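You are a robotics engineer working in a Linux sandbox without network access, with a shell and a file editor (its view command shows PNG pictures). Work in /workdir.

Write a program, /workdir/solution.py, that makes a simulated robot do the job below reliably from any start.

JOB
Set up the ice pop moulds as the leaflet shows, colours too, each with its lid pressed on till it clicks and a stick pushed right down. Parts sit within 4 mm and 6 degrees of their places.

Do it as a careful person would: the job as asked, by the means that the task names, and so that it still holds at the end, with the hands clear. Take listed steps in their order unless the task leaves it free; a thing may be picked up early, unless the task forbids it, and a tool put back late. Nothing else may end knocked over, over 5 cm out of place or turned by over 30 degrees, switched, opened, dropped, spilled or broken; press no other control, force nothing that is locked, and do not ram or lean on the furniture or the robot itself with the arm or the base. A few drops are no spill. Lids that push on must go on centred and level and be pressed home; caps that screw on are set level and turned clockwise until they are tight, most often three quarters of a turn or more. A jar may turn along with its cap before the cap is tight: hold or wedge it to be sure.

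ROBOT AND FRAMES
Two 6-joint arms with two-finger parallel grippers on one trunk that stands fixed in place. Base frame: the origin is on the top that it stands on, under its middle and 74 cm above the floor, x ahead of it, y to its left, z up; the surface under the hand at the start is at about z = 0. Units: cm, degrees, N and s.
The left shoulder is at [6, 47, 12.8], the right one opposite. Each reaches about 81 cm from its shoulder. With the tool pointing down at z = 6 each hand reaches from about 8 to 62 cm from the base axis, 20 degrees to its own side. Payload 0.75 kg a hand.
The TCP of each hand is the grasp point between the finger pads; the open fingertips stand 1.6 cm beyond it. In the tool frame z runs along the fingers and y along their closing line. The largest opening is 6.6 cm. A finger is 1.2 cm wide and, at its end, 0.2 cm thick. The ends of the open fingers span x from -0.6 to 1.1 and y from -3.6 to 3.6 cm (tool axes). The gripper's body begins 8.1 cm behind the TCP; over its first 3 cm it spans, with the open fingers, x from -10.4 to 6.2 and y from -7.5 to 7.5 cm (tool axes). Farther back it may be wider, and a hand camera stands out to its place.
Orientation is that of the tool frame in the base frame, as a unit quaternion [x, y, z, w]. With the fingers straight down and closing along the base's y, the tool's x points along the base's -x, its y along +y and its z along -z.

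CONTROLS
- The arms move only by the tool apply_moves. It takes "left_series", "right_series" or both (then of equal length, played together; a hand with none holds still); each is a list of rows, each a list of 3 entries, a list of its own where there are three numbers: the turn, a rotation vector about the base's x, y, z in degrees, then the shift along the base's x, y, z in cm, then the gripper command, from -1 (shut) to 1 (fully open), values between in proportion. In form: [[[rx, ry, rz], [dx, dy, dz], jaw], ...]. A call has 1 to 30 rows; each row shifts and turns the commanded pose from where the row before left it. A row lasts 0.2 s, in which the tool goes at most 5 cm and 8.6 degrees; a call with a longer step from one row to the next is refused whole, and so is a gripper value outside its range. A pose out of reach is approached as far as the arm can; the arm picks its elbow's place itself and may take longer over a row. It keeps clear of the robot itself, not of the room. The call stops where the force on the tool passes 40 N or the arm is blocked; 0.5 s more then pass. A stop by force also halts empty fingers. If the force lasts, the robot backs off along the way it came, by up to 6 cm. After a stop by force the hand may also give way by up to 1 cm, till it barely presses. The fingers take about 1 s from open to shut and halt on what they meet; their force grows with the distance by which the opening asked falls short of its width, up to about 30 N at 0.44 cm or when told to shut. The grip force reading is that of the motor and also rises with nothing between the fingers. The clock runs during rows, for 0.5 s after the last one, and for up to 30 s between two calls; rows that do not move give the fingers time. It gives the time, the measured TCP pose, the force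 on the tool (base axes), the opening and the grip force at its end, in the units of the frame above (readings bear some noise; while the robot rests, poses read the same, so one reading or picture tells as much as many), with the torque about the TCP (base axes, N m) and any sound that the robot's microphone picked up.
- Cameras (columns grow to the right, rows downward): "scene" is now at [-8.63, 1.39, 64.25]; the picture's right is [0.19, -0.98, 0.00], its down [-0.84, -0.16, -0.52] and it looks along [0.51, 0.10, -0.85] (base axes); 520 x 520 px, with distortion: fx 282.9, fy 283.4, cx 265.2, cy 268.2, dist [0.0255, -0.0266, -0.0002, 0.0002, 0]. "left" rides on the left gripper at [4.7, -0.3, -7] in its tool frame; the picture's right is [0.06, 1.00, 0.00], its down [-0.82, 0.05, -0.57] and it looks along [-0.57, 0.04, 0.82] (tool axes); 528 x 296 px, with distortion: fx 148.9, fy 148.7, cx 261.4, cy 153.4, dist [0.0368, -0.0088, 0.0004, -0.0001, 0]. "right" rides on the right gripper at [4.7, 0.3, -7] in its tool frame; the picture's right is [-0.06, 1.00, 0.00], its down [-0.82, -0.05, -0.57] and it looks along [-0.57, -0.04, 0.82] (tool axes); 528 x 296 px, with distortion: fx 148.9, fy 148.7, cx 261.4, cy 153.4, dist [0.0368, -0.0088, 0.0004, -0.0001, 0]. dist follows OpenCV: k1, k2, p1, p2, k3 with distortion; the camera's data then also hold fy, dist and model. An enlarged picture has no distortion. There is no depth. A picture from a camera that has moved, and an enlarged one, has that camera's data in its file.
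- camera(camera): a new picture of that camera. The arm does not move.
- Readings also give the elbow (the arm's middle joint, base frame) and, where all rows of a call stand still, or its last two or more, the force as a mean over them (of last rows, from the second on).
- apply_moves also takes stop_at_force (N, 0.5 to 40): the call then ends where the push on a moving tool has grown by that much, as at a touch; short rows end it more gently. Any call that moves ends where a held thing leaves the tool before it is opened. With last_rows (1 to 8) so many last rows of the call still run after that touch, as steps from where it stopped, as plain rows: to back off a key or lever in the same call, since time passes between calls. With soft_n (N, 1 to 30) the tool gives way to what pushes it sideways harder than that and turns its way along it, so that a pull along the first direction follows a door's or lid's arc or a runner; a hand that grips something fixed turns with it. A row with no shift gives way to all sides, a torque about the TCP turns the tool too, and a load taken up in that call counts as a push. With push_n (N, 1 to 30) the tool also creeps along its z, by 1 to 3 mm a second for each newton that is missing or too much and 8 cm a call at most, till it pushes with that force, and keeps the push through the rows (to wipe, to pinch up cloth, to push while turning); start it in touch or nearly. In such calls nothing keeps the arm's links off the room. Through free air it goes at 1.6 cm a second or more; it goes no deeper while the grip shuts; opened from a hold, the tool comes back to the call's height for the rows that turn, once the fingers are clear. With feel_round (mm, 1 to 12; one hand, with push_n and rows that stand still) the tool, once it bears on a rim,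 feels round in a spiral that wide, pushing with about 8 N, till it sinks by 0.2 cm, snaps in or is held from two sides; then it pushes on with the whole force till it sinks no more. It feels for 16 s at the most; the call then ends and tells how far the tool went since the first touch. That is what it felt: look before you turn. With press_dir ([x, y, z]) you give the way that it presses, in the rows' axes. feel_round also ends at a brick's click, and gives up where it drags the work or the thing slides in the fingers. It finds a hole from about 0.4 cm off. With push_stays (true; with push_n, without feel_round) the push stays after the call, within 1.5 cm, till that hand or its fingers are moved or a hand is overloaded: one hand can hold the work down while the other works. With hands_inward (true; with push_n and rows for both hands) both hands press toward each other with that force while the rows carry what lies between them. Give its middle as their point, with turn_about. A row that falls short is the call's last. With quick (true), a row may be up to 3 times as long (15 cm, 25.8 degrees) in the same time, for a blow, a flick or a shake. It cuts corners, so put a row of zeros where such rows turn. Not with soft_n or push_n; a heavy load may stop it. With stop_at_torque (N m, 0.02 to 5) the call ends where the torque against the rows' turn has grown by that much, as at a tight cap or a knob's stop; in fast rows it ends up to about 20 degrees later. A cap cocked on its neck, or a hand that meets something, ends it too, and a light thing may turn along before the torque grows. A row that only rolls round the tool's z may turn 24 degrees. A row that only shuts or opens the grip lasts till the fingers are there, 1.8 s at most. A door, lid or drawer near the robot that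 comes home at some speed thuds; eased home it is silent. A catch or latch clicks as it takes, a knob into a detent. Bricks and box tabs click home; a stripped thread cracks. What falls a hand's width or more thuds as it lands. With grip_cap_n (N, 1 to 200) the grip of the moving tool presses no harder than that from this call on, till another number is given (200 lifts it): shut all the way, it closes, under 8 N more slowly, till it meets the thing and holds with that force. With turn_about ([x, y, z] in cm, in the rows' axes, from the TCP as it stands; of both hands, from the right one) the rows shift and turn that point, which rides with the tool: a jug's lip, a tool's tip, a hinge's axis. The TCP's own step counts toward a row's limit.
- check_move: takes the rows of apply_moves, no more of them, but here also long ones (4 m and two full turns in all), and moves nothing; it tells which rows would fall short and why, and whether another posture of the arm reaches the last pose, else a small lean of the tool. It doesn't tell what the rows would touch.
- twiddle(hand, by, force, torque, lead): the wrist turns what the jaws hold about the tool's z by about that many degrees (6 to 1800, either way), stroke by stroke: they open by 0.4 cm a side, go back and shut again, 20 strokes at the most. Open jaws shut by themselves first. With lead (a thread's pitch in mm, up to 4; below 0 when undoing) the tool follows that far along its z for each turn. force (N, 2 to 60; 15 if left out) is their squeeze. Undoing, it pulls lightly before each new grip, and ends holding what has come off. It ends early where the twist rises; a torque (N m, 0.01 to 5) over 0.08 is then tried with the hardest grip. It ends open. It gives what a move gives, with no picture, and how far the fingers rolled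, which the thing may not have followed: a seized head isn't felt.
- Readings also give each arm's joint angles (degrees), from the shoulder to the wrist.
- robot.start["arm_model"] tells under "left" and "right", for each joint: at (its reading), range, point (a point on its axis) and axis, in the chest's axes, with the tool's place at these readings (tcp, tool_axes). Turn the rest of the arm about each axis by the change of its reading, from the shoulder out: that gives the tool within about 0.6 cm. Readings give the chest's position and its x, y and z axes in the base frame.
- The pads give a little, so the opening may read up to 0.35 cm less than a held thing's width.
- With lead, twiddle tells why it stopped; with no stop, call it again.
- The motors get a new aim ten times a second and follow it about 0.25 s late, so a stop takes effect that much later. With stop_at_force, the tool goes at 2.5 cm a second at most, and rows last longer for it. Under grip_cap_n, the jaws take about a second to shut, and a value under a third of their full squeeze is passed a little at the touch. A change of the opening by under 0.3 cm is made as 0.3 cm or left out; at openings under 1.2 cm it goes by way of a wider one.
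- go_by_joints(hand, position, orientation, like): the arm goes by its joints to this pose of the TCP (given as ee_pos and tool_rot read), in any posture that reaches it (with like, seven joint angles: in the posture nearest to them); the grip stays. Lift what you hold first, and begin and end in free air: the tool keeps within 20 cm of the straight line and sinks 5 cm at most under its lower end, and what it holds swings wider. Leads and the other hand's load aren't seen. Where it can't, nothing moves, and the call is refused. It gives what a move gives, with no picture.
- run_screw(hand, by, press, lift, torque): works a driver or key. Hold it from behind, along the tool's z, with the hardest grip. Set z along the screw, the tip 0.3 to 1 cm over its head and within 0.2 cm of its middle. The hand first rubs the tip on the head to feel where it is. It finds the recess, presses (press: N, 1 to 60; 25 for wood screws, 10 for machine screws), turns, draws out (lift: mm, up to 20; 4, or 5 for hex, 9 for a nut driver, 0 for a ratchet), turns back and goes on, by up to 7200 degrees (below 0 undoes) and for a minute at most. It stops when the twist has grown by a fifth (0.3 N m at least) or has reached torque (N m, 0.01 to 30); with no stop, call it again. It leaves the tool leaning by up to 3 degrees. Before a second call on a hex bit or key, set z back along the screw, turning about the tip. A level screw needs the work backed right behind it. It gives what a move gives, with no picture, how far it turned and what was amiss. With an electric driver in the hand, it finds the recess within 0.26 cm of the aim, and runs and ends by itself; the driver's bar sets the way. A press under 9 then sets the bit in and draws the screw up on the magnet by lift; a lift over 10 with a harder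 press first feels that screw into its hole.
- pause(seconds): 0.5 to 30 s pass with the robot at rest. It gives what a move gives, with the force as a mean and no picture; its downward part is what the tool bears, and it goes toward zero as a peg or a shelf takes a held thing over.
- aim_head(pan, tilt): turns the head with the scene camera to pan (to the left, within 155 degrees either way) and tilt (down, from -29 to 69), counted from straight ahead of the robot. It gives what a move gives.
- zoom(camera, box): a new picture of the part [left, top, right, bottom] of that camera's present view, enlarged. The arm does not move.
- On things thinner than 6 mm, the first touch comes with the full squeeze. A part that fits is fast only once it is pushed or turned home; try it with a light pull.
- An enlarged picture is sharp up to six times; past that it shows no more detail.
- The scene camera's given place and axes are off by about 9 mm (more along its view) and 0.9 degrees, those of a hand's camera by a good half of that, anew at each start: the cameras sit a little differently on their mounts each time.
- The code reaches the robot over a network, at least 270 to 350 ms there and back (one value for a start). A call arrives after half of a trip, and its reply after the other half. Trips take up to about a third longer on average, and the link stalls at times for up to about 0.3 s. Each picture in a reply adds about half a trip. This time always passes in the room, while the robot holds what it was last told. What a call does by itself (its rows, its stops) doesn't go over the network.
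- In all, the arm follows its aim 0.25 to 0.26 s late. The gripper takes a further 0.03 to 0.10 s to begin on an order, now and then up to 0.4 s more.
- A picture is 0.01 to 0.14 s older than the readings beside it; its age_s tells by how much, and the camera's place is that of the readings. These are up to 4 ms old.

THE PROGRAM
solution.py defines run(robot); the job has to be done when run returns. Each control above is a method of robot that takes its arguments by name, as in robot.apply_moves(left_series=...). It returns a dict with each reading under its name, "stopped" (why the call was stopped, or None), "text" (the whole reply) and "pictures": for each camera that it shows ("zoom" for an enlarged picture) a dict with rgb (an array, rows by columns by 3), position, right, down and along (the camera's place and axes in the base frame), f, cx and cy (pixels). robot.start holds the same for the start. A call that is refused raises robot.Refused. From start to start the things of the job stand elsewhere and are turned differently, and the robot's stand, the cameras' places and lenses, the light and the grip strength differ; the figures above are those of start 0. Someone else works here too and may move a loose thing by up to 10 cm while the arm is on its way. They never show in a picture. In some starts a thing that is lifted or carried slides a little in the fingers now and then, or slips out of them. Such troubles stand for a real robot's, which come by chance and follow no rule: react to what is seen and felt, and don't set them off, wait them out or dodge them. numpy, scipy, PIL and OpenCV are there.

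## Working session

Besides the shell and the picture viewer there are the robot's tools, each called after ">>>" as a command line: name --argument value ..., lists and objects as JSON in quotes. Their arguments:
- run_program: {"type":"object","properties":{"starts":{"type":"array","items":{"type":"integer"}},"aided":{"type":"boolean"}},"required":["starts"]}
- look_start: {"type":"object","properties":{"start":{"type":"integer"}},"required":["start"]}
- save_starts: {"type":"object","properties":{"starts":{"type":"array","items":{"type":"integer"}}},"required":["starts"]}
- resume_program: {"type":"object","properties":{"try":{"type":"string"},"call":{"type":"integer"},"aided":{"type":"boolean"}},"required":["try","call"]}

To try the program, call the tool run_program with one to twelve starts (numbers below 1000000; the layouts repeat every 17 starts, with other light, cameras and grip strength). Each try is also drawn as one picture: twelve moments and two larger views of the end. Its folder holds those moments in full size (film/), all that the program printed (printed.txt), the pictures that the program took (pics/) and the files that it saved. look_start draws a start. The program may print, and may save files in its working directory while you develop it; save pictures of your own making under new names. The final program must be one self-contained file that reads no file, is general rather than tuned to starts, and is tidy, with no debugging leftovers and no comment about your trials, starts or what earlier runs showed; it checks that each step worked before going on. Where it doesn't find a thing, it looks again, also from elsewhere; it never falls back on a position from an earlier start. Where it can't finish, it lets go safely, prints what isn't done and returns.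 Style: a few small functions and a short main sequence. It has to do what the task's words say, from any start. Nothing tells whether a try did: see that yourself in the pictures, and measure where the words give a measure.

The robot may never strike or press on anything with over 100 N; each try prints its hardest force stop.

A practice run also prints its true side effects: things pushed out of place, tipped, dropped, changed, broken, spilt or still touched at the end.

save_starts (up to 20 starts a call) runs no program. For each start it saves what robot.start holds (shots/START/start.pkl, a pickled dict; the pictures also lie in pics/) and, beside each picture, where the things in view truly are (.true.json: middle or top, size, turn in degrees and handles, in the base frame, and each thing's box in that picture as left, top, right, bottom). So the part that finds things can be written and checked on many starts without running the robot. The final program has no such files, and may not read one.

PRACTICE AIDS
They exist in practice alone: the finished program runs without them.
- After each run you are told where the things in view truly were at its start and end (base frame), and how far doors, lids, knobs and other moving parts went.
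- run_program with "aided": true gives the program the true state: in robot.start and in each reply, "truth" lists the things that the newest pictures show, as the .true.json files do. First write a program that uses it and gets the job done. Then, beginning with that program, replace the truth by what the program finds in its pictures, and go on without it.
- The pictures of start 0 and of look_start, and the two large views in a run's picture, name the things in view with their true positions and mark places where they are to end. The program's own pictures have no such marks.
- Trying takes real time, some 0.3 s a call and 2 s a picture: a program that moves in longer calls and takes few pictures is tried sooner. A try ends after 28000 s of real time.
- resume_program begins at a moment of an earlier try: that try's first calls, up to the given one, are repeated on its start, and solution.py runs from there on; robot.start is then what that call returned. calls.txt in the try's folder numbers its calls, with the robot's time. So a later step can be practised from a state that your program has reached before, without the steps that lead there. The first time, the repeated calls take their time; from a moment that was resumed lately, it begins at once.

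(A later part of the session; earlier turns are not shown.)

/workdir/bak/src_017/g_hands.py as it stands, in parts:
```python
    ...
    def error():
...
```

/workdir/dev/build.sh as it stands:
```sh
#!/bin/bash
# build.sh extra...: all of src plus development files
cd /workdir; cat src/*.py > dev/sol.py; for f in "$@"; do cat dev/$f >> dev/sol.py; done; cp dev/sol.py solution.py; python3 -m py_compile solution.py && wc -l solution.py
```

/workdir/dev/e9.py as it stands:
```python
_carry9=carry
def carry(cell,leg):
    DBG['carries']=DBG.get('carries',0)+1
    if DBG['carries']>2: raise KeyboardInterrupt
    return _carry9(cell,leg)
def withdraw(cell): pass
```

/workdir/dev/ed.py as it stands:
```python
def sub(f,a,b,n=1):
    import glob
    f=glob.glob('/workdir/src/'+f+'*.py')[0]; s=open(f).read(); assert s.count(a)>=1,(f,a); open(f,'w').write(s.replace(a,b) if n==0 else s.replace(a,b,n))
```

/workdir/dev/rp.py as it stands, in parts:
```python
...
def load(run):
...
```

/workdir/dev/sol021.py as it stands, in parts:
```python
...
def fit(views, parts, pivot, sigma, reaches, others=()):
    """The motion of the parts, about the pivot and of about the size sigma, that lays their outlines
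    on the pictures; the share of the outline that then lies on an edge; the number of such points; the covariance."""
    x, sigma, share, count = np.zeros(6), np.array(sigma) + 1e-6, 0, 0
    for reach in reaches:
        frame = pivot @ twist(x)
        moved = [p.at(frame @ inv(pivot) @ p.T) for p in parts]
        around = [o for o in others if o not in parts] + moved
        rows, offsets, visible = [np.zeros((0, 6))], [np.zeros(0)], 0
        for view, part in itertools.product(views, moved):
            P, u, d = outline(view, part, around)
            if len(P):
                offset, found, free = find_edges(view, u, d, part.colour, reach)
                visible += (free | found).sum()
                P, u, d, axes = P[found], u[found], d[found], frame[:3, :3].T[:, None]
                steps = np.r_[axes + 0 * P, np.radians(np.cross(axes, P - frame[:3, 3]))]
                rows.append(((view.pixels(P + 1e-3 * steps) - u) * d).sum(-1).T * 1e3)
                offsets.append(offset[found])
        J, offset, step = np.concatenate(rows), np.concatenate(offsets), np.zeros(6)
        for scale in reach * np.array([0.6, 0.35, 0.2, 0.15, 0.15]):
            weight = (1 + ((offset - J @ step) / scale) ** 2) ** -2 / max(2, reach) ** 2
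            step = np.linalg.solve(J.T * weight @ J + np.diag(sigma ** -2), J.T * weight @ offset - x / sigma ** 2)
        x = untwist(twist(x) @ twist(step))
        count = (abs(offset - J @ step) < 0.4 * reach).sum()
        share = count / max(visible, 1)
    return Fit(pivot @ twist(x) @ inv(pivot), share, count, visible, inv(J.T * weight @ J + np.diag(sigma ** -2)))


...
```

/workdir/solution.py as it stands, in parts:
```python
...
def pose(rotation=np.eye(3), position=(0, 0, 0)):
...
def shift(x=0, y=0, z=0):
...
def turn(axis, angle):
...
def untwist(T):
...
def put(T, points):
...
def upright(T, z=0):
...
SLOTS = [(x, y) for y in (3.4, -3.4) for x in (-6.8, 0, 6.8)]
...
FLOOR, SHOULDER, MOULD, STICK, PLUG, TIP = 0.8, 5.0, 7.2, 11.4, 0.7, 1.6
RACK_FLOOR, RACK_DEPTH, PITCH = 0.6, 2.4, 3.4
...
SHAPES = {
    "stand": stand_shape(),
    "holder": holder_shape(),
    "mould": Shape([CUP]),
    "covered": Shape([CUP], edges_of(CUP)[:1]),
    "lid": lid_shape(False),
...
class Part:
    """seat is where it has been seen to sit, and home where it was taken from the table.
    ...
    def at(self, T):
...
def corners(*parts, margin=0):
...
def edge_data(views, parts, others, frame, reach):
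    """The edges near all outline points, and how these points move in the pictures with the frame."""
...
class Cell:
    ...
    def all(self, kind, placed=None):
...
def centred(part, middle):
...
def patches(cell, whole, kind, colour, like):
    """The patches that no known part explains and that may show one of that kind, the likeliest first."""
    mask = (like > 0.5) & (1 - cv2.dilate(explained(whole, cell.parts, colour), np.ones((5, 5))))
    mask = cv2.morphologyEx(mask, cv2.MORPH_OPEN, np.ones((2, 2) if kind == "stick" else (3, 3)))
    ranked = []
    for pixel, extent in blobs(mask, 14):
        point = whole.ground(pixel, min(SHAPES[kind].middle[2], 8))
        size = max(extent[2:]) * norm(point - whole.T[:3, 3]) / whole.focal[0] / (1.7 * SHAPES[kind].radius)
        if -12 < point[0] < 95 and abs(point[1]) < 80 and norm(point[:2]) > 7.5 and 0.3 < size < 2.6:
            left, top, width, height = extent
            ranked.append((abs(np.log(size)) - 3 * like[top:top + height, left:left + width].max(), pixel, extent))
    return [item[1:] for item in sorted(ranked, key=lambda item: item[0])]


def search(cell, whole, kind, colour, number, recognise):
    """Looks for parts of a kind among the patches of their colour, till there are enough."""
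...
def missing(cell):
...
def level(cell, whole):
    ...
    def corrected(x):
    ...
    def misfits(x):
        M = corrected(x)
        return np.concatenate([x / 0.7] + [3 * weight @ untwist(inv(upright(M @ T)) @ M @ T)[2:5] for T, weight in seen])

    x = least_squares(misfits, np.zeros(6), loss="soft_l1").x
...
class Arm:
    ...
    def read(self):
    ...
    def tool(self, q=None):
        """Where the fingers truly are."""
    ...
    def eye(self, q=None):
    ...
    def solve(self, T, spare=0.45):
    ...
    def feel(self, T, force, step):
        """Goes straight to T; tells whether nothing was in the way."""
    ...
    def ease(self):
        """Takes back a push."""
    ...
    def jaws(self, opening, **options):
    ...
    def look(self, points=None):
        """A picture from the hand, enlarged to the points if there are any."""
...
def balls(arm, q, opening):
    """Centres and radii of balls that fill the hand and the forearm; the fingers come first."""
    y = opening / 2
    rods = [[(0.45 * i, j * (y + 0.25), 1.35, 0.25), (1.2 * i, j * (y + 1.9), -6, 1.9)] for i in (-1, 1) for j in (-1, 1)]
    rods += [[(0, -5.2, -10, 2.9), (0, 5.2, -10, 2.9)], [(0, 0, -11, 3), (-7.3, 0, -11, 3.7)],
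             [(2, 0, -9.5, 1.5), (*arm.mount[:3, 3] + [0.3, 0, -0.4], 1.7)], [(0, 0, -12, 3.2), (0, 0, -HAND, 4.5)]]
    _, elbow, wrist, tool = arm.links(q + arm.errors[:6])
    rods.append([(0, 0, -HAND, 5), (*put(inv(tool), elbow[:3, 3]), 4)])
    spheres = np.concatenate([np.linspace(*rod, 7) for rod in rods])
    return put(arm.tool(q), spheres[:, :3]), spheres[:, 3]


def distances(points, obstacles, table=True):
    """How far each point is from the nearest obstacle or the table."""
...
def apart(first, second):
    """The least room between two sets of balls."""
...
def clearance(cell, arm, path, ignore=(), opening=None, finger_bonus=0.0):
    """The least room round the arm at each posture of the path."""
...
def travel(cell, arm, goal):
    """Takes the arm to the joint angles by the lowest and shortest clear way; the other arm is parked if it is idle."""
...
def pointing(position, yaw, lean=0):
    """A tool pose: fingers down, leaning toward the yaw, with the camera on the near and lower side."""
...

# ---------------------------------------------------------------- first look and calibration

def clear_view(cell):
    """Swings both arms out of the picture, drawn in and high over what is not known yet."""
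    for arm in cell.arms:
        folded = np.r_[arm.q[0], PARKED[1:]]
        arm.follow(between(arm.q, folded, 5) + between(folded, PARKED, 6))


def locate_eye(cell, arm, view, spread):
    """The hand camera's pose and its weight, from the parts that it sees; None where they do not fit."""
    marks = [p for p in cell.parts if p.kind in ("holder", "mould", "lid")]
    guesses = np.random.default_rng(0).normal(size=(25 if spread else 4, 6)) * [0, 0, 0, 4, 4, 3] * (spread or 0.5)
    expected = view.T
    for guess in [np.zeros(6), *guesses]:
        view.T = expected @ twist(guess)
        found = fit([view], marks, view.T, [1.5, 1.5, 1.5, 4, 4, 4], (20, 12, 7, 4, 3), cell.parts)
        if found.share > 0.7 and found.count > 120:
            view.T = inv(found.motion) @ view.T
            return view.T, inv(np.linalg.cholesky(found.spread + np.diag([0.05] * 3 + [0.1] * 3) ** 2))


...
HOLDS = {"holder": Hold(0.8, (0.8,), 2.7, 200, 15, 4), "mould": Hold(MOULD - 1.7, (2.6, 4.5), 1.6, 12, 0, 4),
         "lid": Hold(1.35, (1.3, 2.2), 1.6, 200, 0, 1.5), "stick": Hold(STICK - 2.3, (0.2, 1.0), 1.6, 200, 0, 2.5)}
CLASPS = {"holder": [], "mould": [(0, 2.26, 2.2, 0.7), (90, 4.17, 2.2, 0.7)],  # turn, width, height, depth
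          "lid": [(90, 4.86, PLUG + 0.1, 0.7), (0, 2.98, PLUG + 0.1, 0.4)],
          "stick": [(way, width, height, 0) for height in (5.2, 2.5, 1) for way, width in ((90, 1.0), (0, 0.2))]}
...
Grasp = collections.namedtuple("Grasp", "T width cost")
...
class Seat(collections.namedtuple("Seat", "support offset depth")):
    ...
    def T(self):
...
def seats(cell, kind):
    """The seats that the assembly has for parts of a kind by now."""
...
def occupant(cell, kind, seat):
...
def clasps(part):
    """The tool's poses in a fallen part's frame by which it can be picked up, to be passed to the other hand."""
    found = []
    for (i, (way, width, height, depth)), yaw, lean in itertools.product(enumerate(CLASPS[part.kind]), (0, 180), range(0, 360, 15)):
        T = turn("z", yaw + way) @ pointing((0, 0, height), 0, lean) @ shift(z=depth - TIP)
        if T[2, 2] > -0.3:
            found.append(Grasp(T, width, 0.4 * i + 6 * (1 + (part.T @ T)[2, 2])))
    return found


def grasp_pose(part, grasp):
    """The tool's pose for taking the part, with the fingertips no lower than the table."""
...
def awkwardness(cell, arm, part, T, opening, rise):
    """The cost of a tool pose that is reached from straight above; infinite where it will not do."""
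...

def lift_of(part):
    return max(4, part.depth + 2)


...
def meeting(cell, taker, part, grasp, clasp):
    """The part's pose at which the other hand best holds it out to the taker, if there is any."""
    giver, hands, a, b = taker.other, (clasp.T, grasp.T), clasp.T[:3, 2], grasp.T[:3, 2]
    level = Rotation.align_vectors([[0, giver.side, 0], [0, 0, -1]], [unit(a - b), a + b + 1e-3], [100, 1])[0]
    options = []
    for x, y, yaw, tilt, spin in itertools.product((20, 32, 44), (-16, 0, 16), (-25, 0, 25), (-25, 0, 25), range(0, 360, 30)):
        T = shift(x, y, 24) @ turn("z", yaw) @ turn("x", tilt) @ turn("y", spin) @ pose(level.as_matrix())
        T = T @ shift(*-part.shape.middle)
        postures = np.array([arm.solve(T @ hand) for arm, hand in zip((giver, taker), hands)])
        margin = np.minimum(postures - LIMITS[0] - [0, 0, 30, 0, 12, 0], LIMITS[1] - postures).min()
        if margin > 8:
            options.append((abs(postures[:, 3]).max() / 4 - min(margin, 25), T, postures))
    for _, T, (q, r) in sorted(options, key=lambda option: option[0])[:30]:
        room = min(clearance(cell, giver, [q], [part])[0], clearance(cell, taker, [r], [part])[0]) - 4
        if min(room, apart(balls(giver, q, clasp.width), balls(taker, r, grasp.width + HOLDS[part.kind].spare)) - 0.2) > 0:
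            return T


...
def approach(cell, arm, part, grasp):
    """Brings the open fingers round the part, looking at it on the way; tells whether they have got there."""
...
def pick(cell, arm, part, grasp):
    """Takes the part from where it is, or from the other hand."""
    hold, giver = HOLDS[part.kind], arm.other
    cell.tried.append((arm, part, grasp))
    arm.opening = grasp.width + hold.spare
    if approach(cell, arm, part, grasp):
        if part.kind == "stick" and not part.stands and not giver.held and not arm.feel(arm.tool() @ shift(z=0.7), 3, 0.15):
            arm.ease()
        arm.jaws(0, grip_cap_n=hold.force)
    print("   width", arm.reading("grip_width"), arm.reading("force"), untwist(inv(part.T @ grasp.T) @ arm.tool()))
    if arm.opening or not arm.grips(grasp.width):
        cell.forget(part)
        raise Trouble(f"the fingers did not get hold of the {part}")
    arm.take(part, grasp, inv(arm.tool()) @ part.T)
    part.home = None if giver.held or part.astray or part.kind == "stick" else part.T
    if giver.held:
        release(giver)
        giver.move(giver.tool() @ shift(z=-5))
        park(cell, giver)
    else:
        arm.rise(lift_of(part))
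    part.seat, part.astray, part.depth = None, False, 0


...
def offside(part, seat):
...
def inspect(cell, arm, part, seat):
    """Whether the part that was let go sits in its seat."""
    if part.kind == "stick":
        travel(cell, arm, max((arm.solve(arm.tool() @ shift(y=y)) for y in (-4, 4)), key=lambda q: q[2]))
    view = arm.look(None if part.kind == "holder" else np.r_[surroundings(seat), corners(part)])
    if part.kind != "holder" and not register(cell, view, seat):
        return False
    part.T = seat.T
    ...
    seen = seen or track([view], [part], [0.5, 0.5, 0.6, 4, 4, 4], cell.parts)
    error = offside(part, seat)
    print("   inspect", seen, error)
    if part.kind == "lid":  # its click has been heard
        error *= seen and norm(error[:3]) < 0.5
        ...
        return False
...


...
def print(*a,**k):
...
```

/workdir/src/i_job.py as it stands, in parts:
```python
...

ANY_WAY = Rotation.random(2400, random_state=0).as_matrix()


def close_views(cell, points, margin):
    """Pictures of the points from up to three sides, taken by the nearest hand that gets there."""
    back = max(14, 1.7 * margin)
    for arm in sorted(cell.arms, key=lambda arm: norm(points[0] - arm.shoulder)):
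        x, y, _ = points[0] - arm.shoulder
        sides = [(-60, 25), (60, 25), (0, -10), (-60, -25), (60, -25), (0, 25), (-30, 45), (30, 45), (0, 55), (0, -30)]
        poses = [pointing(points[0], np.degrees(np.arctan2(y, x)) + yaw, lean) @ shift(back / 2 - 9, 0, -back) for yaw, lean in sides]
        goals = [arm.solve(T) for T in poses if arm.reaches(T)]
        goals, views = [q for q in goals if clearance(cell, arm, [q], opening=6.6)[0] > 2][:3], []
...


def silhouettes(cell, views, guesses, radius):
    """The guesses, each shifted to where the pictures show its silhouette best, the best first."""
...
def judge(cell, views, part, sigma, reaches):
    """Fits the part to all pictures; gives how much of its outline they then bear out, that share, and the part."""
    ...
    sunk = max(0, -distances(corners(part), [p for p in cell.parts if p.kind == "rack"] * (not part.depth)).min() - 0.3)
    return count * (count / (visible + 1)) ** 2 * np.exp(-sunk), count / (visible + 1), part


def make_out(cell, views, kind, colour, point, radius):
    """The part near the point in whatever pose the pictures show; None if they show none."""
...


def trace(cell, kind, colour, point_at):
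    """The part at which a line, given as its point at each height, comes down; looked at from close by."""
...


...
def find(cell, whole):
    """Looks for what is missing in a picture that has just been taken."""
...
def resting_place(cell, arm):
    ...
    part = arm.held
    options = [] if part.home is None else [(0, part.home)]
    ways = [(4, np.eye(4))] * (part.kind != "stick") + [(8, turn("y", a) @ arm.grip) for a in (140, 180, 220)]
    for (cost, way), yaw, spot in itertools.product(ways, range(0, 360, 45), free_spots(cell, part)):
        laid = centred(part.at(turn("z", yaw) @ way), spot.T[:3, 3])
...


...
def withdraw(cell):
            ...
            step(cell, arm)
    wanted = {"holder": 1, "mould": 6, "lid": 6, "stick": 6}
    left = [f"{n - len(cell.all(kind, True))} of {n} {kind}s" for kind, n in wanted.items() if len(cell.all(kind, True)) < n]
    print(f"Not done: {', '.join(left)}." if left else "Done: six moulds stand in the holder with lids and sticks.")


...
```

View /workdir/runs/033_start424/survey.png

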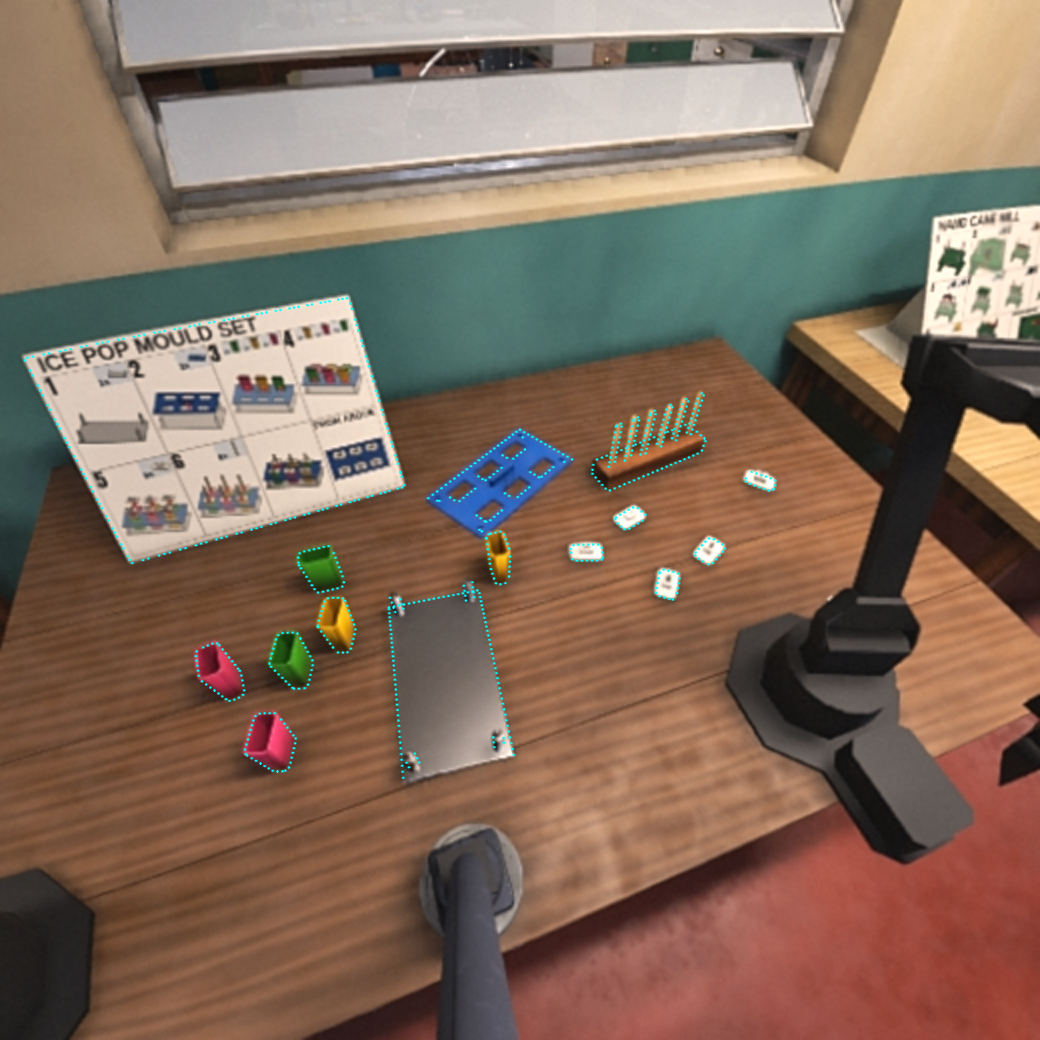

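```bash
cd /workdir; cp -r src bak/src_033b; grep -n "print(" src/*.py | cut -c1-170; echo; awk 'length>120 {print FILENAME": "FNR": "length}' src/*.py | wc -l; awk 'length>120 {print FILENAME":"FNR": "$0}' src/*.py
```

```text
src/d_cell.py:149:    print("   still there", part, round(found.share, 2), found.visible)
src/d_cell.py:159:    print("   group", mark, found and untwist(inv(mark.T) @ found.T))
src/f_travel.py:143:    print(arm.name, len(sightings), arm.errors, misfits(arm.errors)[18:].std())
src/f_travel.py:150:    print("   fingers", arm.fingers[:3, 3])
src/h_hands.py:60:    print("   width", arm.reading("grip_width"), arm.reading("force"), untwist(inv(part.T @ grasp.T) @ arm.tool()))
src/h_hands.py:136:    print("   side", round(found.share, 2), round(found.count))
src/h_hands.py:178:    print("   over", offside(arm.held, seat))
src/h_hands.py:189:        print("   down", height, free, offside(part, seat), arm.reading("force"))
src/h_hands.py:197:    print("   home", offside(part, seat))
src/h_hands.py:207:    print("   home", offside(arm.held, seat))
src/h_hands.py:217:        print("   feel", miss, arm.reading("force"))
src/h_hands.py:226:        print("   press", force, offside(arm.held, seat), arm.reading("force"), cell.heard)
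src/h_hands.py:244:    print("   inspect", seen, error)
src/h_hands.py:279:    print("plan", leg.part, leg.arm.name, round(leg.cost, 2), leg.grasp.width, round(leg.grasp.cost, 2), leg.seat and leg.seat.support)
src/h_hands.py:284:        print("   clasp", leg.clasp.width, leg.clasp.cost, giver.solve(leg.meeting @ leg.clasp.T), leg.arm.solve(leg.meeting @ leg.grasp.T))
src/i_job.py:62:    print("   made out", part, round(score), round(share, 2), part.middle, part.T[:3, 2], part.depth)
src/i_job.py:193:            print(f"Trying again: {trouble}.")
src/i_job.py:211:        print({c: (round(float(w.sum()), 1), int(gaussian_filter1d(w, 4).argmax())) for c, w in weights.items()})
src/i_job.py:276:    print(f"Not done: {', '.join(left)}." if left else "Done: six moulds stand in the holder with lids and sticks.")
src/i_job.py:288:        print(f"Giving up: {trouble}.")

24
src/c_vision.py:91:     keep = (((eye - A) * N1).sum(1) * ((eye - A) * N2).sum(1) < 0) & (np.maximum(A @ along, B @ along) > eye @ along + 1)
src/c_vision.py:157:         J, offsets, weights, free = edge_data(views, [p.at(frame @ inv(pivot) @ p.T) for p in parts], others, frame, reach)
src/c_vision.py:164:         support = (weights * np.exp(-0.5 * ((offsets - (steps @ J.T)[..., None]) / (1.5 * scale)) ** 4)).max(-1, initial=0)
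src/d_cell.py:190:         return np.concatenate([x / 0.7] + [3 * weight @ untwist(inv(upright(M @ T)) @ M @ T)[2:5] for T, weight in seen])
src/f_travel.py:8:     rods = [[(0.45 * i, j * (y + 0.25), 1.35, 0.25), (1.2 * i, j * (y + 1.9), -6, 1.9)] for i in (-1, 1) for j in (-1, 1)]
src/f_travel.py:131:     for out, waist, yaw, lean in [(40, 55, 0, 0), (40, 55, 60, 0), (44, 50, 0, 30), (44, 50, -55, 20), (40, 45, -70, -15),
src/g_plan.py:9: SEATS = {"holder": ("stand", [shift(z=SHOULDER)], 1.1), "mould": ("holder", [shift(*s, FLOOR - SHOULDER) for s in SLOTS], 4.6),
src/g_plan.py:45:         cost = across - x + ((lean - hold.lean) / 25) ** 2 + max(-lean, 0) / 15  # leaning back, the fingers hide the part
src/g_plan.py:53:     for (i, (way, width, height, depth)), yaw, lean in itertools.product(enumerate(CLASPS[part.kind]), (0, 180), range(0, 360, 15)):
src/g_plan.py:86:     return cost + awkwardness(cell, arm, part, grasp_pose(part, grasp), grasp.width + HOLDS[part.kind].spare, lift_of(part))
src/g_plan.py:111:     room = distances(points * [1, 1, 0] + [0, 0, 1], others, table=False) - norm(part.shape.corners[:, :2], axis=1).max()
src/g_plan.py:140:     for x, y, yaw, tilt, spin in itertools.product((20, 32, 44), (-16, 0, 16), (-25, 0, 25), (-25, 0, 25), range(0, 360, 30)):
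src/g_plan.py:149:         if min(room, apart(balls(giver, q, clasp.width), balls(taker, r, grasp.width + HOLDS[part.kind].spare)) - 0.2) > 0:
src/h_hands.py:57:         if part.kind == "stick" and not part.stands and not giver.held and not arm.feel(arm.tool() @ shift(z=0.7), 3, 0.15):
src/h_hands.py:247:     elif not seen or error[2] > 0.33 or norm(error[:2]) > 1.2 or norm(error[3:]) > (2.5 if part.kind == "holder" else 5):
src/h_hands.py:279:     print("plan", leg.part, leg.arm.name, round(leg.cost, 2), leg.grasp.width, round(leg.grasp.cost, 2), leg.seat and leg.seat.support)
src/h_hands.py:284:         print("   clasp", leg.clasp.width, leg.clasp.cost, giver.solve(leg.meeting @ leg.clasp.T), leg.arm.solve(leg.meeting @ leg.grasp.T))
src/i_job.py:14:         poses = [pointing(points[0], np.degrees(np.arctan2(y, x)) + yaw, lean) @ shift(back / 2 - 9, 0, -back) for yaw, lean in sides]
src/i_job.py:53:         guesses = silhouettes(cell, views, [centred(Part(kind, colour, pose(R), shape), point) for R in rotations], within)
src/i_job.py:58:             guesses += [Part(kind, colour, shift(z=z) @ seat.T, shape, seat.depth) for z in np.arange(0, seat.depth, 1.5)]
src/i_job.py:59:     judged = sorted((judge(cell, views, p, [0.5] * 3 + [3 if p.depth else 8] * 3, (14, 9, 5, 4)) for p in guesses), key=lambda j: -j[0])
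src/i_job.py:61:     score, share, part = max((judge(cell, views, p, [0.3] * 3 + [4] * 3, (9, 5, 4)) for p in turned), key=lambda j: j[0])
src/i_job.py:115:     for arm, (out, waist) in itertools.product(cell.arms, [(35, 60), (48, 50), (40, 20), (35, 100), (32, -20), (30, -65)]):
src/i_job.py:275:     left = [f"{n - len(cell.all(kind, True))} of {n} {kind}s" for kind, n in wanted.items() if len(cell.all(kind, True)) < n]
```

```bash
cd /workdir/dev; cat lids.py fin.py resume.py lint.py
```

```text
import sys,glob,re,numpy as np
np.set_printoptions(precision=2,suppress=True,linewidth=220)
vec=lambda s:[np.array(x.split(),float) for x in re.findall(r'\[([^\]]*)\]',s)]
n=0; first=0
for f in sorted(glob.glob(f'/workdir/runs/{sys.argv[1]}_*/dbg.txt')):
    lid=False; A=[]
    for l in open(f):
        if l.startswith('CARRY'): lid='lid' in l; c=l.split()[4]; k=0
        if not lid: continue
        w=l.split()
        if l.startswith('plan'): arm=w[3]
        if w[0]=='over': k+=1; A.append(dict(c=c,k=k,arm=arm,ev=[('over',vec(l)[0],None)],snap=0))
        if w[0] in('feel','round','press'):
            A[-1]['ev'].append((w[0],*vec(l)[:2]))
            if 'snap' in l: A[-1]['snap']=w[1]
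    for a in A:
        n+=a['k']==1; first+=a['k']==1 and bool(a['snap'])
        if any(e[0]=='round' for e in a['ev']) or not a['snap'] or len(sys.argv)>2:
            print(f[-11:-8],a['c'],a['k'],a['arm'][0],' '.join(f"{e[0][0]}{e[1][:3]}"+(f"F{e[2].round()}" if e[0]=='feel' else '') for e in a['ev'] if e[0]!='press'),'SNAP '+a['snap'] if a['snap'] else 'no')
print(n,first)
from rp import *
import glob
def check(run):
    L=pickle.load(open(run+'/log.pkl','rb')); tr=[l for l in L if l['cam']=='scene' and l['box'] is None][-1]['truth']
    if not tr: return 'no truth'
    T=lambda t: shift(*t['centre'])@turn('z',t['yaw']); g=lambda k:[t for t in tr if k in t['name']]
    half=lambda a:(a+90)%180-90
    st=g('stand')[0]; out=[]
    def errs(items,places,z):
        e=[]
        for t in items:
            x=put(inv(T(st)),t['centre']); p=min(places,key=lambda p:norm(x[:2]-p)); e.append([norm(x[:2]-p),t['centre'][2]-z,abs(half(t['yaw']-st['yaw'])),t.get('tilt') or 0])
        return f"{len(e)} {np.abs(e).max(0).round(2).tolist()}" if e else '0'
    return ' | '.join([errs(g('holder'),[(0,0)],6.2),errs([t for t in tr if t['name'].endswith('pop mould')],SLOTS,4.4),errs(g('lid'),SLOTS,8.5),errs(g('pop stick'),SLOTS,6.9)])
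for run in sorted(glob.glob(f'/workdir/runs/{sys.argv[1]}_*')): print(run[-8:],check(run))
import sys,pickle,base64,glob
run=glob.glob('/workdir/runs/'+sys.argv[1].replace('_','_start'))[0]; ck=pickle.load(open(run+'/ck.pkl','rb')); n=int(sys.argv[2])
s=open('/workdir/dev/sol.py').read().replace('BLOB=None','BLOB=%r'%base64.b64encode(pickle.dumps(ck[n])).decode())
open('/workdir/solution.py','w').write(s); print(run,n)
import ast,sys,builtins,symtable,re
src=open(sys.argv[1]).read(); tree=ast.parse(src); top=symtable.symtable(src,'f','exec')
defined={s.get_name() for s in top.get_symbols() if s.is_assigned() or s.is_imported() or s.is_namespace()}|set(dir(builtins))
used=set()
def walk(t):
    for s in t.get_symbols():
        if s.is_referenced() and (s.is_global() or t is top):
            used.add(s.get_name())
            if s.get_name() not in defined: print('undefined',s.get_name(),'in',t.get_name())
        if t is not top and t.get_type()=='function' and s.is_local() and not s.is_referenced() and not s.get_name().startswith(('_','.')) and not any(s.get_name() in c.get_identifiers() for c in t.get_children()): print('unused local',s.get_name(),'in',t.get_name())
    for c in t.get_children(): walk(c)
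walk(top)
print('unused globals',sorted(defined-used-set(dir(builtins))))
attrs={n.attr for n in ast.walk(tree) if isinstance(n,ast.Attribute) and isinstance(n.ctx,ast.Load)}
for c in ast.walk(tree):
    if isinstance(c,ast.ClassDef):
        for f in c.body:
            if isinstance(f,ast.FunctionDef) and not f.name.startswith('__') and f.name not in attrs: print('unused method',c.name,f.name)
for i,l in enumerate(src.split('\n')):
    if len(l)>120: print('long',i+1,len(l))
```

```bash
cd /workdir/dev; cat > p.py <<'E'
from ed import sub
import glob,re
# mark the development prints
for f in glob.glob('/workdir/src/*.py'):
    L=open(f).read().split('\n')
    L=[l+'  #D' if l.lstrip().startswith('print(') and not re.search('Trying again|Not done|Giving up',l) and not l.endswith('#D') else l for l in L]
    s='\n'.join(L).strip('\n')+'\n'
    if not f.endswith('i_job.py'): s+='\n\n'
    open(f,'w').write(s)
sub('d_','if -12 < point[0] < 95 and abs(point[1]) < 80 and','if -4 < point[0] < 95 and abs(point[1]) < 75 and')
sub('c_','''    keep = (((eye - A) * N1).sum(1) * ((eye - A) * N2).sum(1) < 0) & (np.maximum(A @ along, B @ along) > eye @ along + 1)
''','''    ahead = np.maximum(A @ along, B @ along) > eye @ along + 1
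    keep = ahead & (((eye - A) * N1).sum(1) * ((eye - A) * N2).sum(1) < 0)
''')
sub('c_','''        J, offsets, weights, free = edge_data(views, [p.at(frame @ inv(pivot) @ p.T) for p in parts], others, frame, reach)
''','''        moved = [p.at(frame @ inv(pivot) @ p.T) for p in parts]
        J, offsets, weights, free = edge_data(views, moved, others, frame, reach)
''')
sub('c_','''        support = (weights * np.exp(-0.5 * ((offsets - (steps @ J.T)[..., None]) / (1.5 * scale)) ** 4)).max(-1, initial=0)
''','''        misses = (offsets - (steps @ J.T)[..., None]) / (1.5 * scale)
        support = (weights * np.exp(-0.5 * misses ** 4)).max(-1, initial=0)
''')
sub('d_','''        M = corrected(x)
        return np.concatenate([x / 0.7] + [3 * weight @ untwist(inv(upright(M @ T)) @ M @ T)[2:5] for T, weight in seen])
''','''        moved = [(corrected(x) @ T, weight) for T, weight in seen]
        return np.concatenate([x / 0.7] + [3 * weight @ untwist(inv(upright(T)) @ T)[2:5] for T, weight in moved])
''')
sub('f_','''    y = opening / 2
    rods = [[(0.45 * i, j * (y + 0.25), 1.35, 0.25), (1.2 * i, j * (y + 1.9), -6, 1.9)] for i in (-1, 1) for j in (-1, 1)]
''','''    y, signs = opening / 2, itertools.product((-1, 1), repeat=2)
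    rods = [[(0.45 * i, j * (y + 0.25), 1.35, 0.25), (1.2 * i, j * (y + 1.9), -6, 1.9)] for i, j in signs]
''')
sub('f_','''    for out, waist, yaw, lean in [(40, 55, 0, 0), (40, 55, 60, 0), (44, 50, 0, 30), (44, 50, -55, 20), (40, 45, -70, -15),
                                  (28, 35, 0, -15), (28, 50, 70, 15), (34, 65, 20, 25), (44, 65, -30, 0)]:
        place = put(shift(*arm.shoulder[:2]) @ turn("z", arm.side * waist), [out, 0, 19])
        goal = arm.solve(pointing(place, arm.side * (waist + yaw), lean))
        if clearance(cell, arm, [goal]).min() < 4:
            continue
        travel(cell, arm, goal)
        views.append(arm.look())
        seen = locate_eye(cell, arm, views[-1], not sightings)
''','''    for view in tour(cell, arm, CALIBRATION_TOUR, 19):
        views.append(view)
        seen = locate_eye(cell, arm, view, not sightings)
''')
sub('f_','''# ---------------------------------------------------------------- first look and calibration

''','''# ---------------------------------------------------------------- first look and calibration

# how far out from the shoulder, at what turn of the waist, and the hand's own turn and lean
CALIBRATION_TOUR = [(40, 55, 0, 0), (40, 55, 60, 0), (44, 50, 0, 30), (44, 50, -55, 20), (40, 45, -70, -15),
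                    (28, 35, 0, -15), (28, 50, 70, 15), (34, 65, 20, 25), (44, 65, -30, 0)]
SEARCH_TOUR = [(*stop, 0, -10) for stop in [(35, 60), (48, 50), (40, 20), (35, 100), (32, -20), (30, -65)]]


''')
sub('f_','''def locate_eye(''','''def tour(cell, arm, stops, height):
    """Takes the open hand to one stop after the other, and gives its picture from each."""
    for out, waist, yaw, lean in stops:
        place = put(shift(*arm.shoulder[:2]) @ turn("z", arm.side * waist), [out, 0, height])
        goal = arm.solve(pointing(place, arm.side * (waist + yaw), lean))
        if clearance(cell, arm, [goal]).min() > 4:
            arm.opening = 6.6
            travel(cell, arm, goal)
            yield arm.look()


def locate_eye(''')
sub('i_','''    for arm, (out, waist) in itertools.product(cell.arms, [(35, 60), (48, 50), (40, 20), (35, 100), (32, -20), (30, -65)]):
        place = put(shift(*arm.shoulder[:2]) @ turn("z", arm.side * waist), [out, 0, 24])
        goal = arm.solve(pointing(place, arm.side * waist, -10))
        if missing(cell) and clearance(cell, arm, [goal]).min() > 4:
            arm.opening = 6.6
            travel(cell, arm, goal)
            find(cell, arm.look())
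''','''    views = (view for arm in cell.arms for view in tour(cell, arm, SEARCH_TOUR, 24))
    while missing(cell) and (view := next(views, None)):
        find(cell, view)
''')
sub('g_','''SEATS = {"holder": ("stand", [shift(z=SHOULDER)], 1.1), "mould": ("holder", [shift(*s, FLOOR - SHOULDER) for s in SLOTS], 4.6),
         "lid": ("mould", [shift(z=6.6)], 0.6), "stick": ("lid", [shift(z=-6.25)], 8.4)}
''','''SEATS = {"holder": ("stand", [shift(z=SHOULDER)], 1.1),  # support, places on it, depth
         "mould": ("holder", [shift(*slot, FLOOR - SHOULDER) for slot in SLOTS], 4.6),
         "lid": ("mould", [shift(z=6.6)], 0.6), "stick": ("lid", [shift(z=-6.25)], 8.4)}
''')
sub('g_','''        cost = across - x + ((lean - hold.lean) / 25) ** 2 + max(-lean, 0) / 15  # leaning back, the fingers hide the part
        found.append(Grasp(T @ shift(z=-TIP), width, cost))
''','''        hiding = max(-lean, 0) / 15  # leaning back, the fingers hide the part
        found.append(Grasp(T @ shift(z=-TIP), width, across - x + ((lean - hold.lean) / 25) ** 2 + hiding))
''')
sub('g_','''    found = []
    for (i, (way, width, height, depth)), yaw, lean in itertools.product(enumerate(CLASPS[part.kind]), (0, 180), range(0, 360, 15)):
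''','''    found, ways = [], enumerate(CLASPS[part.kind])
    for (i, (way, width, height, depth)), yaw, lean in itertools.product(ways, (0, 180), range(0, 360, 15)):
''')
sub('g_','''    return cost + awkwardness(cell, arm, part, grasp_pose(part, grasp), grasp.width + HOLDS[part.kind].spare, lift_of(part))
''','''    return cost + awkwardness(cell, arm, part, grasp_pose(part, grasp), opening_for(part, grasp), lift_of(part))
''')
sub('g_','''def lift_of(part):''','''def opening_for(part, grasp):
    return grasp.width + HOLDS[part.kind].spare


def lift_of(part):''')
sub('g_','''    room = distances(points * [1, 1, 0] + [0, 0, 1], others, table=False) - norm(part.shape.corners[:, :2], axis=1).max()
''','''    radius = norm(part.shape.corners[:, :2], axis=1).max()
    room = distances(points * [1, 1, 0] + [0, 0, 1], others, table=False) - radius
''')
sub('g_','''    options = []
    for x, y, yaw, tilt, spin in itertools.product((20, 32, 44), (-16, 0, 16), (-25, 0, 25), (-25, 0, 25), range(0, 360, 30)):
''','''    options, slants = [], (-25, 0, 25)
    for x, y, yaw, tilt, spin in itertools.product((20, 32, 44), (-16, 0, 16), slants, slants, range(0, 360, 30)):
''')
sub('g_','''        room = min(clearance(cell, giver, [q], [part])[0], clearance(cell, taker, [r], [part])[0]) - 4
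        if min(room, apart(balls(giver, q, clasp.width), balls(taker, r, grasp.width + HOLDS[part.kind].spare)) - 0.2) > 0:
''','''        room = min(clearance(cell, giver, [q], [part])[0], clearance(cell, taker, [r], [part])[0])
        if room > 4 and apart(balls(giver, q, clasp.width), balls(taker, r, opening_for(part, grasp))) > 0.2:
''')
sub('h_','''    hold, giver = HOLDS[part.kind], arm.other
    cell.tried.append((arm, part, grasp))
    arm.opening = grasp.width + hold.spare
    if approach(cell, arm, part, grasp):
        if part.kind == "stick" and not part.stands and not giver.held and not arm.feel(arm.tool() @ shift(z=0.7), 3, 0.15):
            arm.ease()
        arm.jaws(0, grip_cap_n=hold.force)
''','''    giver = arm.other
    cell.tried.append((arm, part, grasp))
    arm.opening = opening_for(part, grasp)
    if approach(cell, arm, part, grasp):
        flat = part.kind == "stick" and not part.stands and not giver.held
        if flat and not arm.feel(arm.tool() @ shift(z=0.7), 3, 0.15):
            arm.ease()
        arm.jaws(0, grip_cap_n=HOLDS[part.kind].force)
''')
sub('h_','''    error = offside(part, seat)
    print("   inspect"''','''    error, askew = offside(part, seat), 2.5 if part.kind == "holder" else 5
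    print("   inspect"''')
sub('h_','''norm(error[3:]) > (2.5 if part.kind == "holder" else 5):''','''norm(error[3:]) > askew:''')
sub('i_','''    back = max(14, 1.7 * margin)
    for arm in sorted(cell.arms, key=lambda arm: norm(points[0] - arm.shoulder)):
        x, y, _ = points[0] - arm.shoulder
        sides = [(-60, 25), (60, 25), (0, -10), (-60, -25), (60, -25), (0, 25), (-30, 45), (30, 45), (0, 55), (0, -30)]
        poses = [pointing(points[0], np.degrees(np.arctan2(y, x)) + yaw, lean) @ shift(back / 2 - 9, 0, -back) for yaw, lean in sides]
''','''    distance = max(14, 1.7 * margin)
    back = shift(distance / 2 - 9, 0, -distance)
    for arm in sorted(cell.arms, key=lambda arm: norm(points[0] - arm.shoulder)):
        x, y, _ = points[0] - arm.shoulder
        poses = [pointing(points[0], np.degrees(np.arctan2(y, x)) + yaw, lean) @ back for yaw, lean in SIDES]
''')
sub('i_','''ANY_WAY = Rotation.random(2400, random_state=0).as_matrix()
''','''ANY_WAY = Rotation.random(2400, random_state=0).as_matrix()
SIDES = [(-60, 25), (60, 25), (0, -10), (-60, -25), (60, -25), (0, 25), (-30, 45), (30, 45), (0, 55), (0, -30)]
Verdict = collections.namedtuple("Verdict", "score share part")
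''')
sub('i_','''    return count * (count / (visible + 1)) ** 2 * np.exp(-sunk), count / (visible + 1), part
''','''    return Verdict(count * (count / (visible + 1)) ** 2 * np.exp(-sunk), count / (visible + 1), part)
''')
old=open('/workdir/src/i_job.py').read()
a=old.index('def make_out('); b=old.index('def trace(')
sub('i_',old[a:b],'''def rough_poses(cell, views, kind, colour, point, radius):
    """The poses near the point in which the part's silhouette fits best, and those in a free seat there."""
    shape = SHAPES["fallen lid" if kind == "lid" else kind]
    for rotations, within in ((ANY_WAY[:300], radius), (ANY_WAY, 2.5)):
        guesses = [centred(Part(kind, colour, pose(R), shape), point) for R in rotations]
        guesses = silhouettes(cell, views, guesses, within)[:16]
        point = np.median([p.middle for p in guesses[:5]], axis=0)
    for seat in seats(cell, kind):
        if not occupant(cell, kind, seat) and norm(put(seat.T, shape.middle)[:2] - point[:2]) < 4:
            heights = np.arange(0, seat.depth, 1.5)
            guesses += [Part(kind, colour, shift(z=z) @ seat.T, shape, seat.depth) for z in heights]
    return guesses


def make_out(cell, views, kind, colour, point, radius):
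    """The part near the point in whatever pose the pictures show; None if they show none."""
    guesses = rough_poses(cell, views, kind, colour, point, radius)
    verdicts = [judge(cell, views, p, [0.5] * 3 + [3 if p.depth else 8] * 3, (14, 9, 5, 4)) for p in guesses]
    best = [v.part for v in sorted(verdicts, key=lambda v: -v.score)[:3]]
    turned = [centred(p.at(p.T @ T), p.middle) for p in best for T in (np.eye(4), turn("x", 180))]
    verdicts = [judge(cell, views, p, [0.3] * 3 + [4] * 3, (9, 5, 4)) for p in turned]
    score, share, part = max(verdicts, key=lambda v: v.score)
    print("   made out", part, round(score), round(share, 2), part.middle, part.T[:3, 2], part.depth)  #D
    return at_rest(cell, part) if score > 40 and share > 0.6 else None


def at_rest(cell, part):
    """The part that has been made out, corrected by the ways in which it can lie."""
    kind = part.kind
    if kind == "stick" and part.T[2, 2] < 0:
        part = centred(part.at(part.T @ turn("x", 180)), part.middle)
    depths = [s.depth for s in seats(cell, kind) if part.stands and norm((s.T - part.T)[:2, 3]) < 1.5]
    part.depth = max(depths, default=0)
    if kind == "stick" and part.T[2, 2] > 0.97 and not part.depth:  # only the rack holds it upright
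        part.T[2, 3] = RACK_FLOOR
    if kind == "stick" and not part.stands:  # it rests on a face or on an edge
        part.T = part.T @ turn("z", 45 - (np.degrees(np.arctan2(part.T[2, 0], part.T[2, 1])) + 45) % 90)
    if kind != "stick" and part.T[2, 2] > 0.99 and part.T[2, 3] < 0.3:
        return Part(kind, part.colour, upright(part.T))
    part.shape, part.astray = SHAPES[kind], True
    return part


''')
sub('i_','''    wanted = {"holder": 1, "mould": 6, "lid": 6, "stick": 6}
    left = [f"{n - len(cell.all(kind, True))} of {n} {kind}s" for kind, n in wanted.items() if len(cell.all(kind, True)) < n]
''','''    lacking = {kind: (1 if kind == "holder" else 6) - len(cell.all(kind, True)) for kind in HOLDS}
    left = [f"{number} {kind}(s) still to be put in place" for kind, number in lacking.items() if number > 0]
''')
E
python3 p.py; cd ..; cat > dev/final.sh <<'E'
#!/bin/bash
# the finished program, without development lines
cd /workdir; cat src/*.py | grep -v '#D$' > solution.py; python3 -m py_compile solution.py && wc -l solution.py && python3 dev/lint.py solution.py
E
chmod +x dev/final.sh; dev/final.sh; python3 --version; grep -n "print(" solution.py
```

```text
1794 solution.py
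unused local length in prism
unused local width in prism
unused local radius in prism
unused local centre in prism
unused local x in stick_solid
unused local face in stick_solid
unused local least in blobs
unused local middles in blobs
unused local kind in all
unused local placed in all
unused local part in forget
unused local colour in resting
unused local middle in resting
unused local pixels in match
unused local cell in missing
unused local y in balls
unused local wrist in balls
unused local arm in clearance
unused local ignore in clearance
unused local opening in clearance
unused local grid in load_clearance
unused local other in leeway
unused local places in leeway
unused local arm in locate_eye
unused local support in seats
unused local offsets in seats
unused local depth in seats
unused local seat in stopovers
unused local width in relay
unused local others in way_out
unused local cell in slide_in
unused local cell in drop_on_pins
unused local back in close_views
unused local x in close_views
unused local y in close_views
unused local middles in silhouettes
unused local colour in rough_poses
unused local point_at in trace
unused local strength in read_leaflet
unused globals ['FLOOR', 'run']
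Python 3.13.15
1698:            print(f"Trying again: {trouble}.")
1780:    print(f"Not done: {', '.join(left)}." if left else "Done: six moulds stand in the holder with lids and sticks.")
1792:        print(f"Giving up: {trouble}.")
```

```bash
cd /workdir/dev; ./build.sh dbg.py e7.py; cat sv.py | head -40; cat /tmp/rl | tr '\n' ' ' | cut -c1-400; ls
```

```text
1950 solution.py
import fake, sys
from fake import *
def mc(cell,s):
    tr=truth(s%17); key=lambda p:{'holder':'holder','stand':'stand','mould':p.colour,'lid':'lid','stick':'pop stick'}.get(p.kind)
    ps=[p for p in cell.parts if key(p) and any(key(p) in t['name'] for t in tr)]; P=np.array([p.T[:2,3] for p in ps]); big=np.array([p.kind!='stick' for p in ps]); Q=P.copy()
    for _ in range(3):
        B=np.array([min((t['centre'][:2] for t in tr if key(p) in t['name']),key=lambda c:norm(q-c)) for p,q in zip(ps,Q)]); ok=big&(norm(B-Q,axis=1)<4)
        a,b=P[ok]-P[ok].mean(0),B[ok]-B[ok].mean(0); u,_,v=np.linalg.svd(a.T@b); Q=(P-P[ok].mean(0))@u@v+B[ok].mean(0)
    e=norm(Q-B,axis=1); return f"max {e[big&(e<4)].max():.2f} sticks {e[~big].max(initial=-1):.2f}"
for run in sys.argv[1:]:
    r=Fake(run); cell=Cell(r); t=time.process_time(); survey(cell)
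    print(run,mc(cell,r.s),missing(cell),'zooms',r.n,round(time.process_time()-t),flush=True)
021_start102 021_start103 021_start104 021_start108 021_start112 021_start3 022_start206 022_start210 022_start215 022_start220 023_start238 023_start239 023_start242 023_start243 023_start244 023_start245 023_start246 023_start247 023_start248 023_start250 023_start251 023_start252 024_start300 024_start301 024_start302 024_start303 024_start304 024_start305 025_start306 025_start307 025_start308
a.png
b.png
b0.py
base0.py
build.sh
cal.pkl
cal1.py
cal2.py
cal3.py
cal4.py
ckp.py
dbg.py
df.py
dimfit.py
e2.py
e3.py
e4.py
e5.py
e6.py
e7.py
e8.py
e9.py
ed.py
ent.py
fake.py
fin.py
final.sh
fm.py
g1.py
g2.py
g3.py
g4.py
lf.py
lids.py
lint.py
m0.png
m1.png
mapcheck.py
mc.py
mc2.py
md.py
mont.py
mv.py
mvs.py
p.py
reach.py
resume.py
rp.py
s1.py
s10.py
s11.py
s12.py
s13.py
s14.py
s15.py
s16.py
s17.py
s18.py
s2.py
s3.py
s4.py
s5.py
s6.py
s7.py
s8.py
s9.py
short.py
show.py
sol.py
sol021.py
sv.py
t.py
t1.py
t2.py
t3.py
t4.py
t5.py
t6.py
t7.py
t8.py
t9.py
tr.py
u1.py
u2.py
vis.py
```

```bash
cd /workdir/dev; (timeout 560 python3 sv.py 021_start102 022_start210 023_start242 024_start303 033_start424 033_start427 033_start415 033_start416 033_start413 2>&1 | tail -12); ./build.sh dbg.py e7.py e9.py; python3 resume.py 033_412 303
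```

```text
021_start102 max 0.10 sticks 0.23 [] zooms 17 16
022_start210 max 0.12 sticks 0.26 [('mould', 'pink', 2)] zooms 15 13
023_start242 max 0.09 sticks 0.34 [] zooms 16 13
024_start303 max 0.10 sticks 0.23 [] zooms 17 17
033_start424 max 0.20 sticks 0.42 [('lid', 'white', 6)] zooms 15 13
033_start427 max 0.10 sticks 0.23 [] zooms 16 13
033_start415 max 0.11 sticks 0.20 [] zooms 16 14
033_start416 max 0.12 sticks 0.31 [] zooms 17 16
033_start413 max 0.16 sticks 0.19 [] zooms 16 15
1956 solution.py
/workdir/runs/033_start412 303
```

```bash
cd /workdir/dev; sed -i 's/if -4 < point\[0\] < 95 and abs(point\[1\]) < 75/if -12 < point[0] < 95 and abs(point[1]) < 80/' sol.py; python3 sv.py 022_start210; python3 - <<'E'
import json,glob
for f in glob.glob('/workdir/shots/6/pics/*scene*.true.json'):
    d=json.load(open(f)); d=d if isinstance(d,list) else d.get('things',d)
    for t in d:
        if 'mould' in t['name']: print(t['name'],t.get('centre'))
E
cd /workdir; cat src/*.py dev/dbg.py dev/e7.py > dev/sol.py
```

```text
022_start210 max 0.12 sticks 0.26 [('mould', 'pink', 2)] zooms 15 13
ice pop mould stand [29.9, 18.8, 3.1]
mould holder [57.4, 9.2, 1.2]
pink ice pop mould [18.1, 65.8, 3.6]
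yellow ice pop mould [23.8, 42.0, 3.6]
green ice pop mould [30.6, 43.8, 3.6]
green ice pop mould [37.7, 44.3, 3.6]
pink ice pop mould [31.9, 50.4, 3.6]
yellow ice pop mould [39.6, 37.6, 3.6]
mould lid [14.7, -5.5, 1.1]
mould lid [20.8, -9.5, 1.1]
```

>>> resume_program --try "033_start412" --call 303 --aided true

```text
start 412: the program ran to its end; ended at 692 s after 53 calls; force stops 0; side effects: none; picture: runs/034_start412/film.png
truly, at the start (base frame, cm): ice pop mould stand middle [22.7, 5.3, 3.1], turned 174.0 degrees; mould holder middle [50.1, 6.3, 1.2], turned 63.0 degrees; pink ice pop mould middle [20.6, 47.5, 3.6], turned 133.0 degrees; yellow ice pop mould middle [24.0, 17.9, 3.6], turned 26.0 degrees; green ice pop mould middle [13.0, 25.9, 3.6], turned 128.0 degrees; green ice pop mould middle [27.7, 40.6, 3.6], turned 77.0 degrees; pink ice pop mould middle [27.1, 49.8, 3.6], turned -178.0 degrees; yellow ice pop mould middle [37.4, 26.6, 3.6], turned 53.0 degrees; ice pop stick middle [52.3, -18.3, 6.3], turned -103.0 degrees; ice pop stick middle [51.8, -21.6, 6.3], turned -103.0 degrees; ice pop stick middle [51.1, -25.0, 6.3], turned -103.0 degrees; ice pop stick middle [50.1, -28.2, 6.3], turned -103.0 degrees; ice pop stick middle [49.6, -31.6, 6.3], turned -103.0 degrees; ice pop stick middle [48.9, -34.9, 6.3], turned -103.0 degrees; mould lid middle [17.9, -13.8, 1.1], turned -35.0 degrees; mould lid middle [21.2, -24.2, 1.1], turned -87.0 degrees
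truly, at the end (base frame, cm): ice pop mould stand middle [22.7, 5.3, 3.1], turned 174.0 degrees; mould holder middle [22.6, 5.4, 6.2], turned 174.0 degrees; pink ice pop mould middle [22.3, 1.9, 4.4], turned 174.0 degrees; yellow ice pop mould middle [22.9, 8.6, 4.4], turned -6.0 degrees; green ice pop mould middle [29.9, 7.9, 4.4], turned 174.0 degrees; green ice pop mould middle [15.6, 2.7, 4.4], turned 174.0 degrees; pink ice pop mould middle [16.4, 9.4, 4.4], turned 174.0 degrees; yellow ice pop mould middle [29.1, 1.1, 4.4], turned 174.0 degrees; ice pop stick middle [52.3, -18.3, 6.3], turned -103.0 degrees; ice pop stick middle [51.8, -21.6, 6.3], turned -103.0 degrees; ice pop stick middle [51.1, -25.0, 6.3], turned -103.0 degrees; ice pop stick middle [50.1, -28.2, 6.3], turned -103.0 degrees; ice pop stick middle [49.6, -31.6, 6.3], turned -103.0 degrees; ice pop stick middle [48.9, -34.9, 6.3], turned -103.0 degrees; mould lid middle [29.9, 7.9, 8.5], turned 174.0 degrees; mould lid middle [21.2, -24.2, 1.1], turned -87.0 degrees
c53 TROUBLE too many recoveries
```

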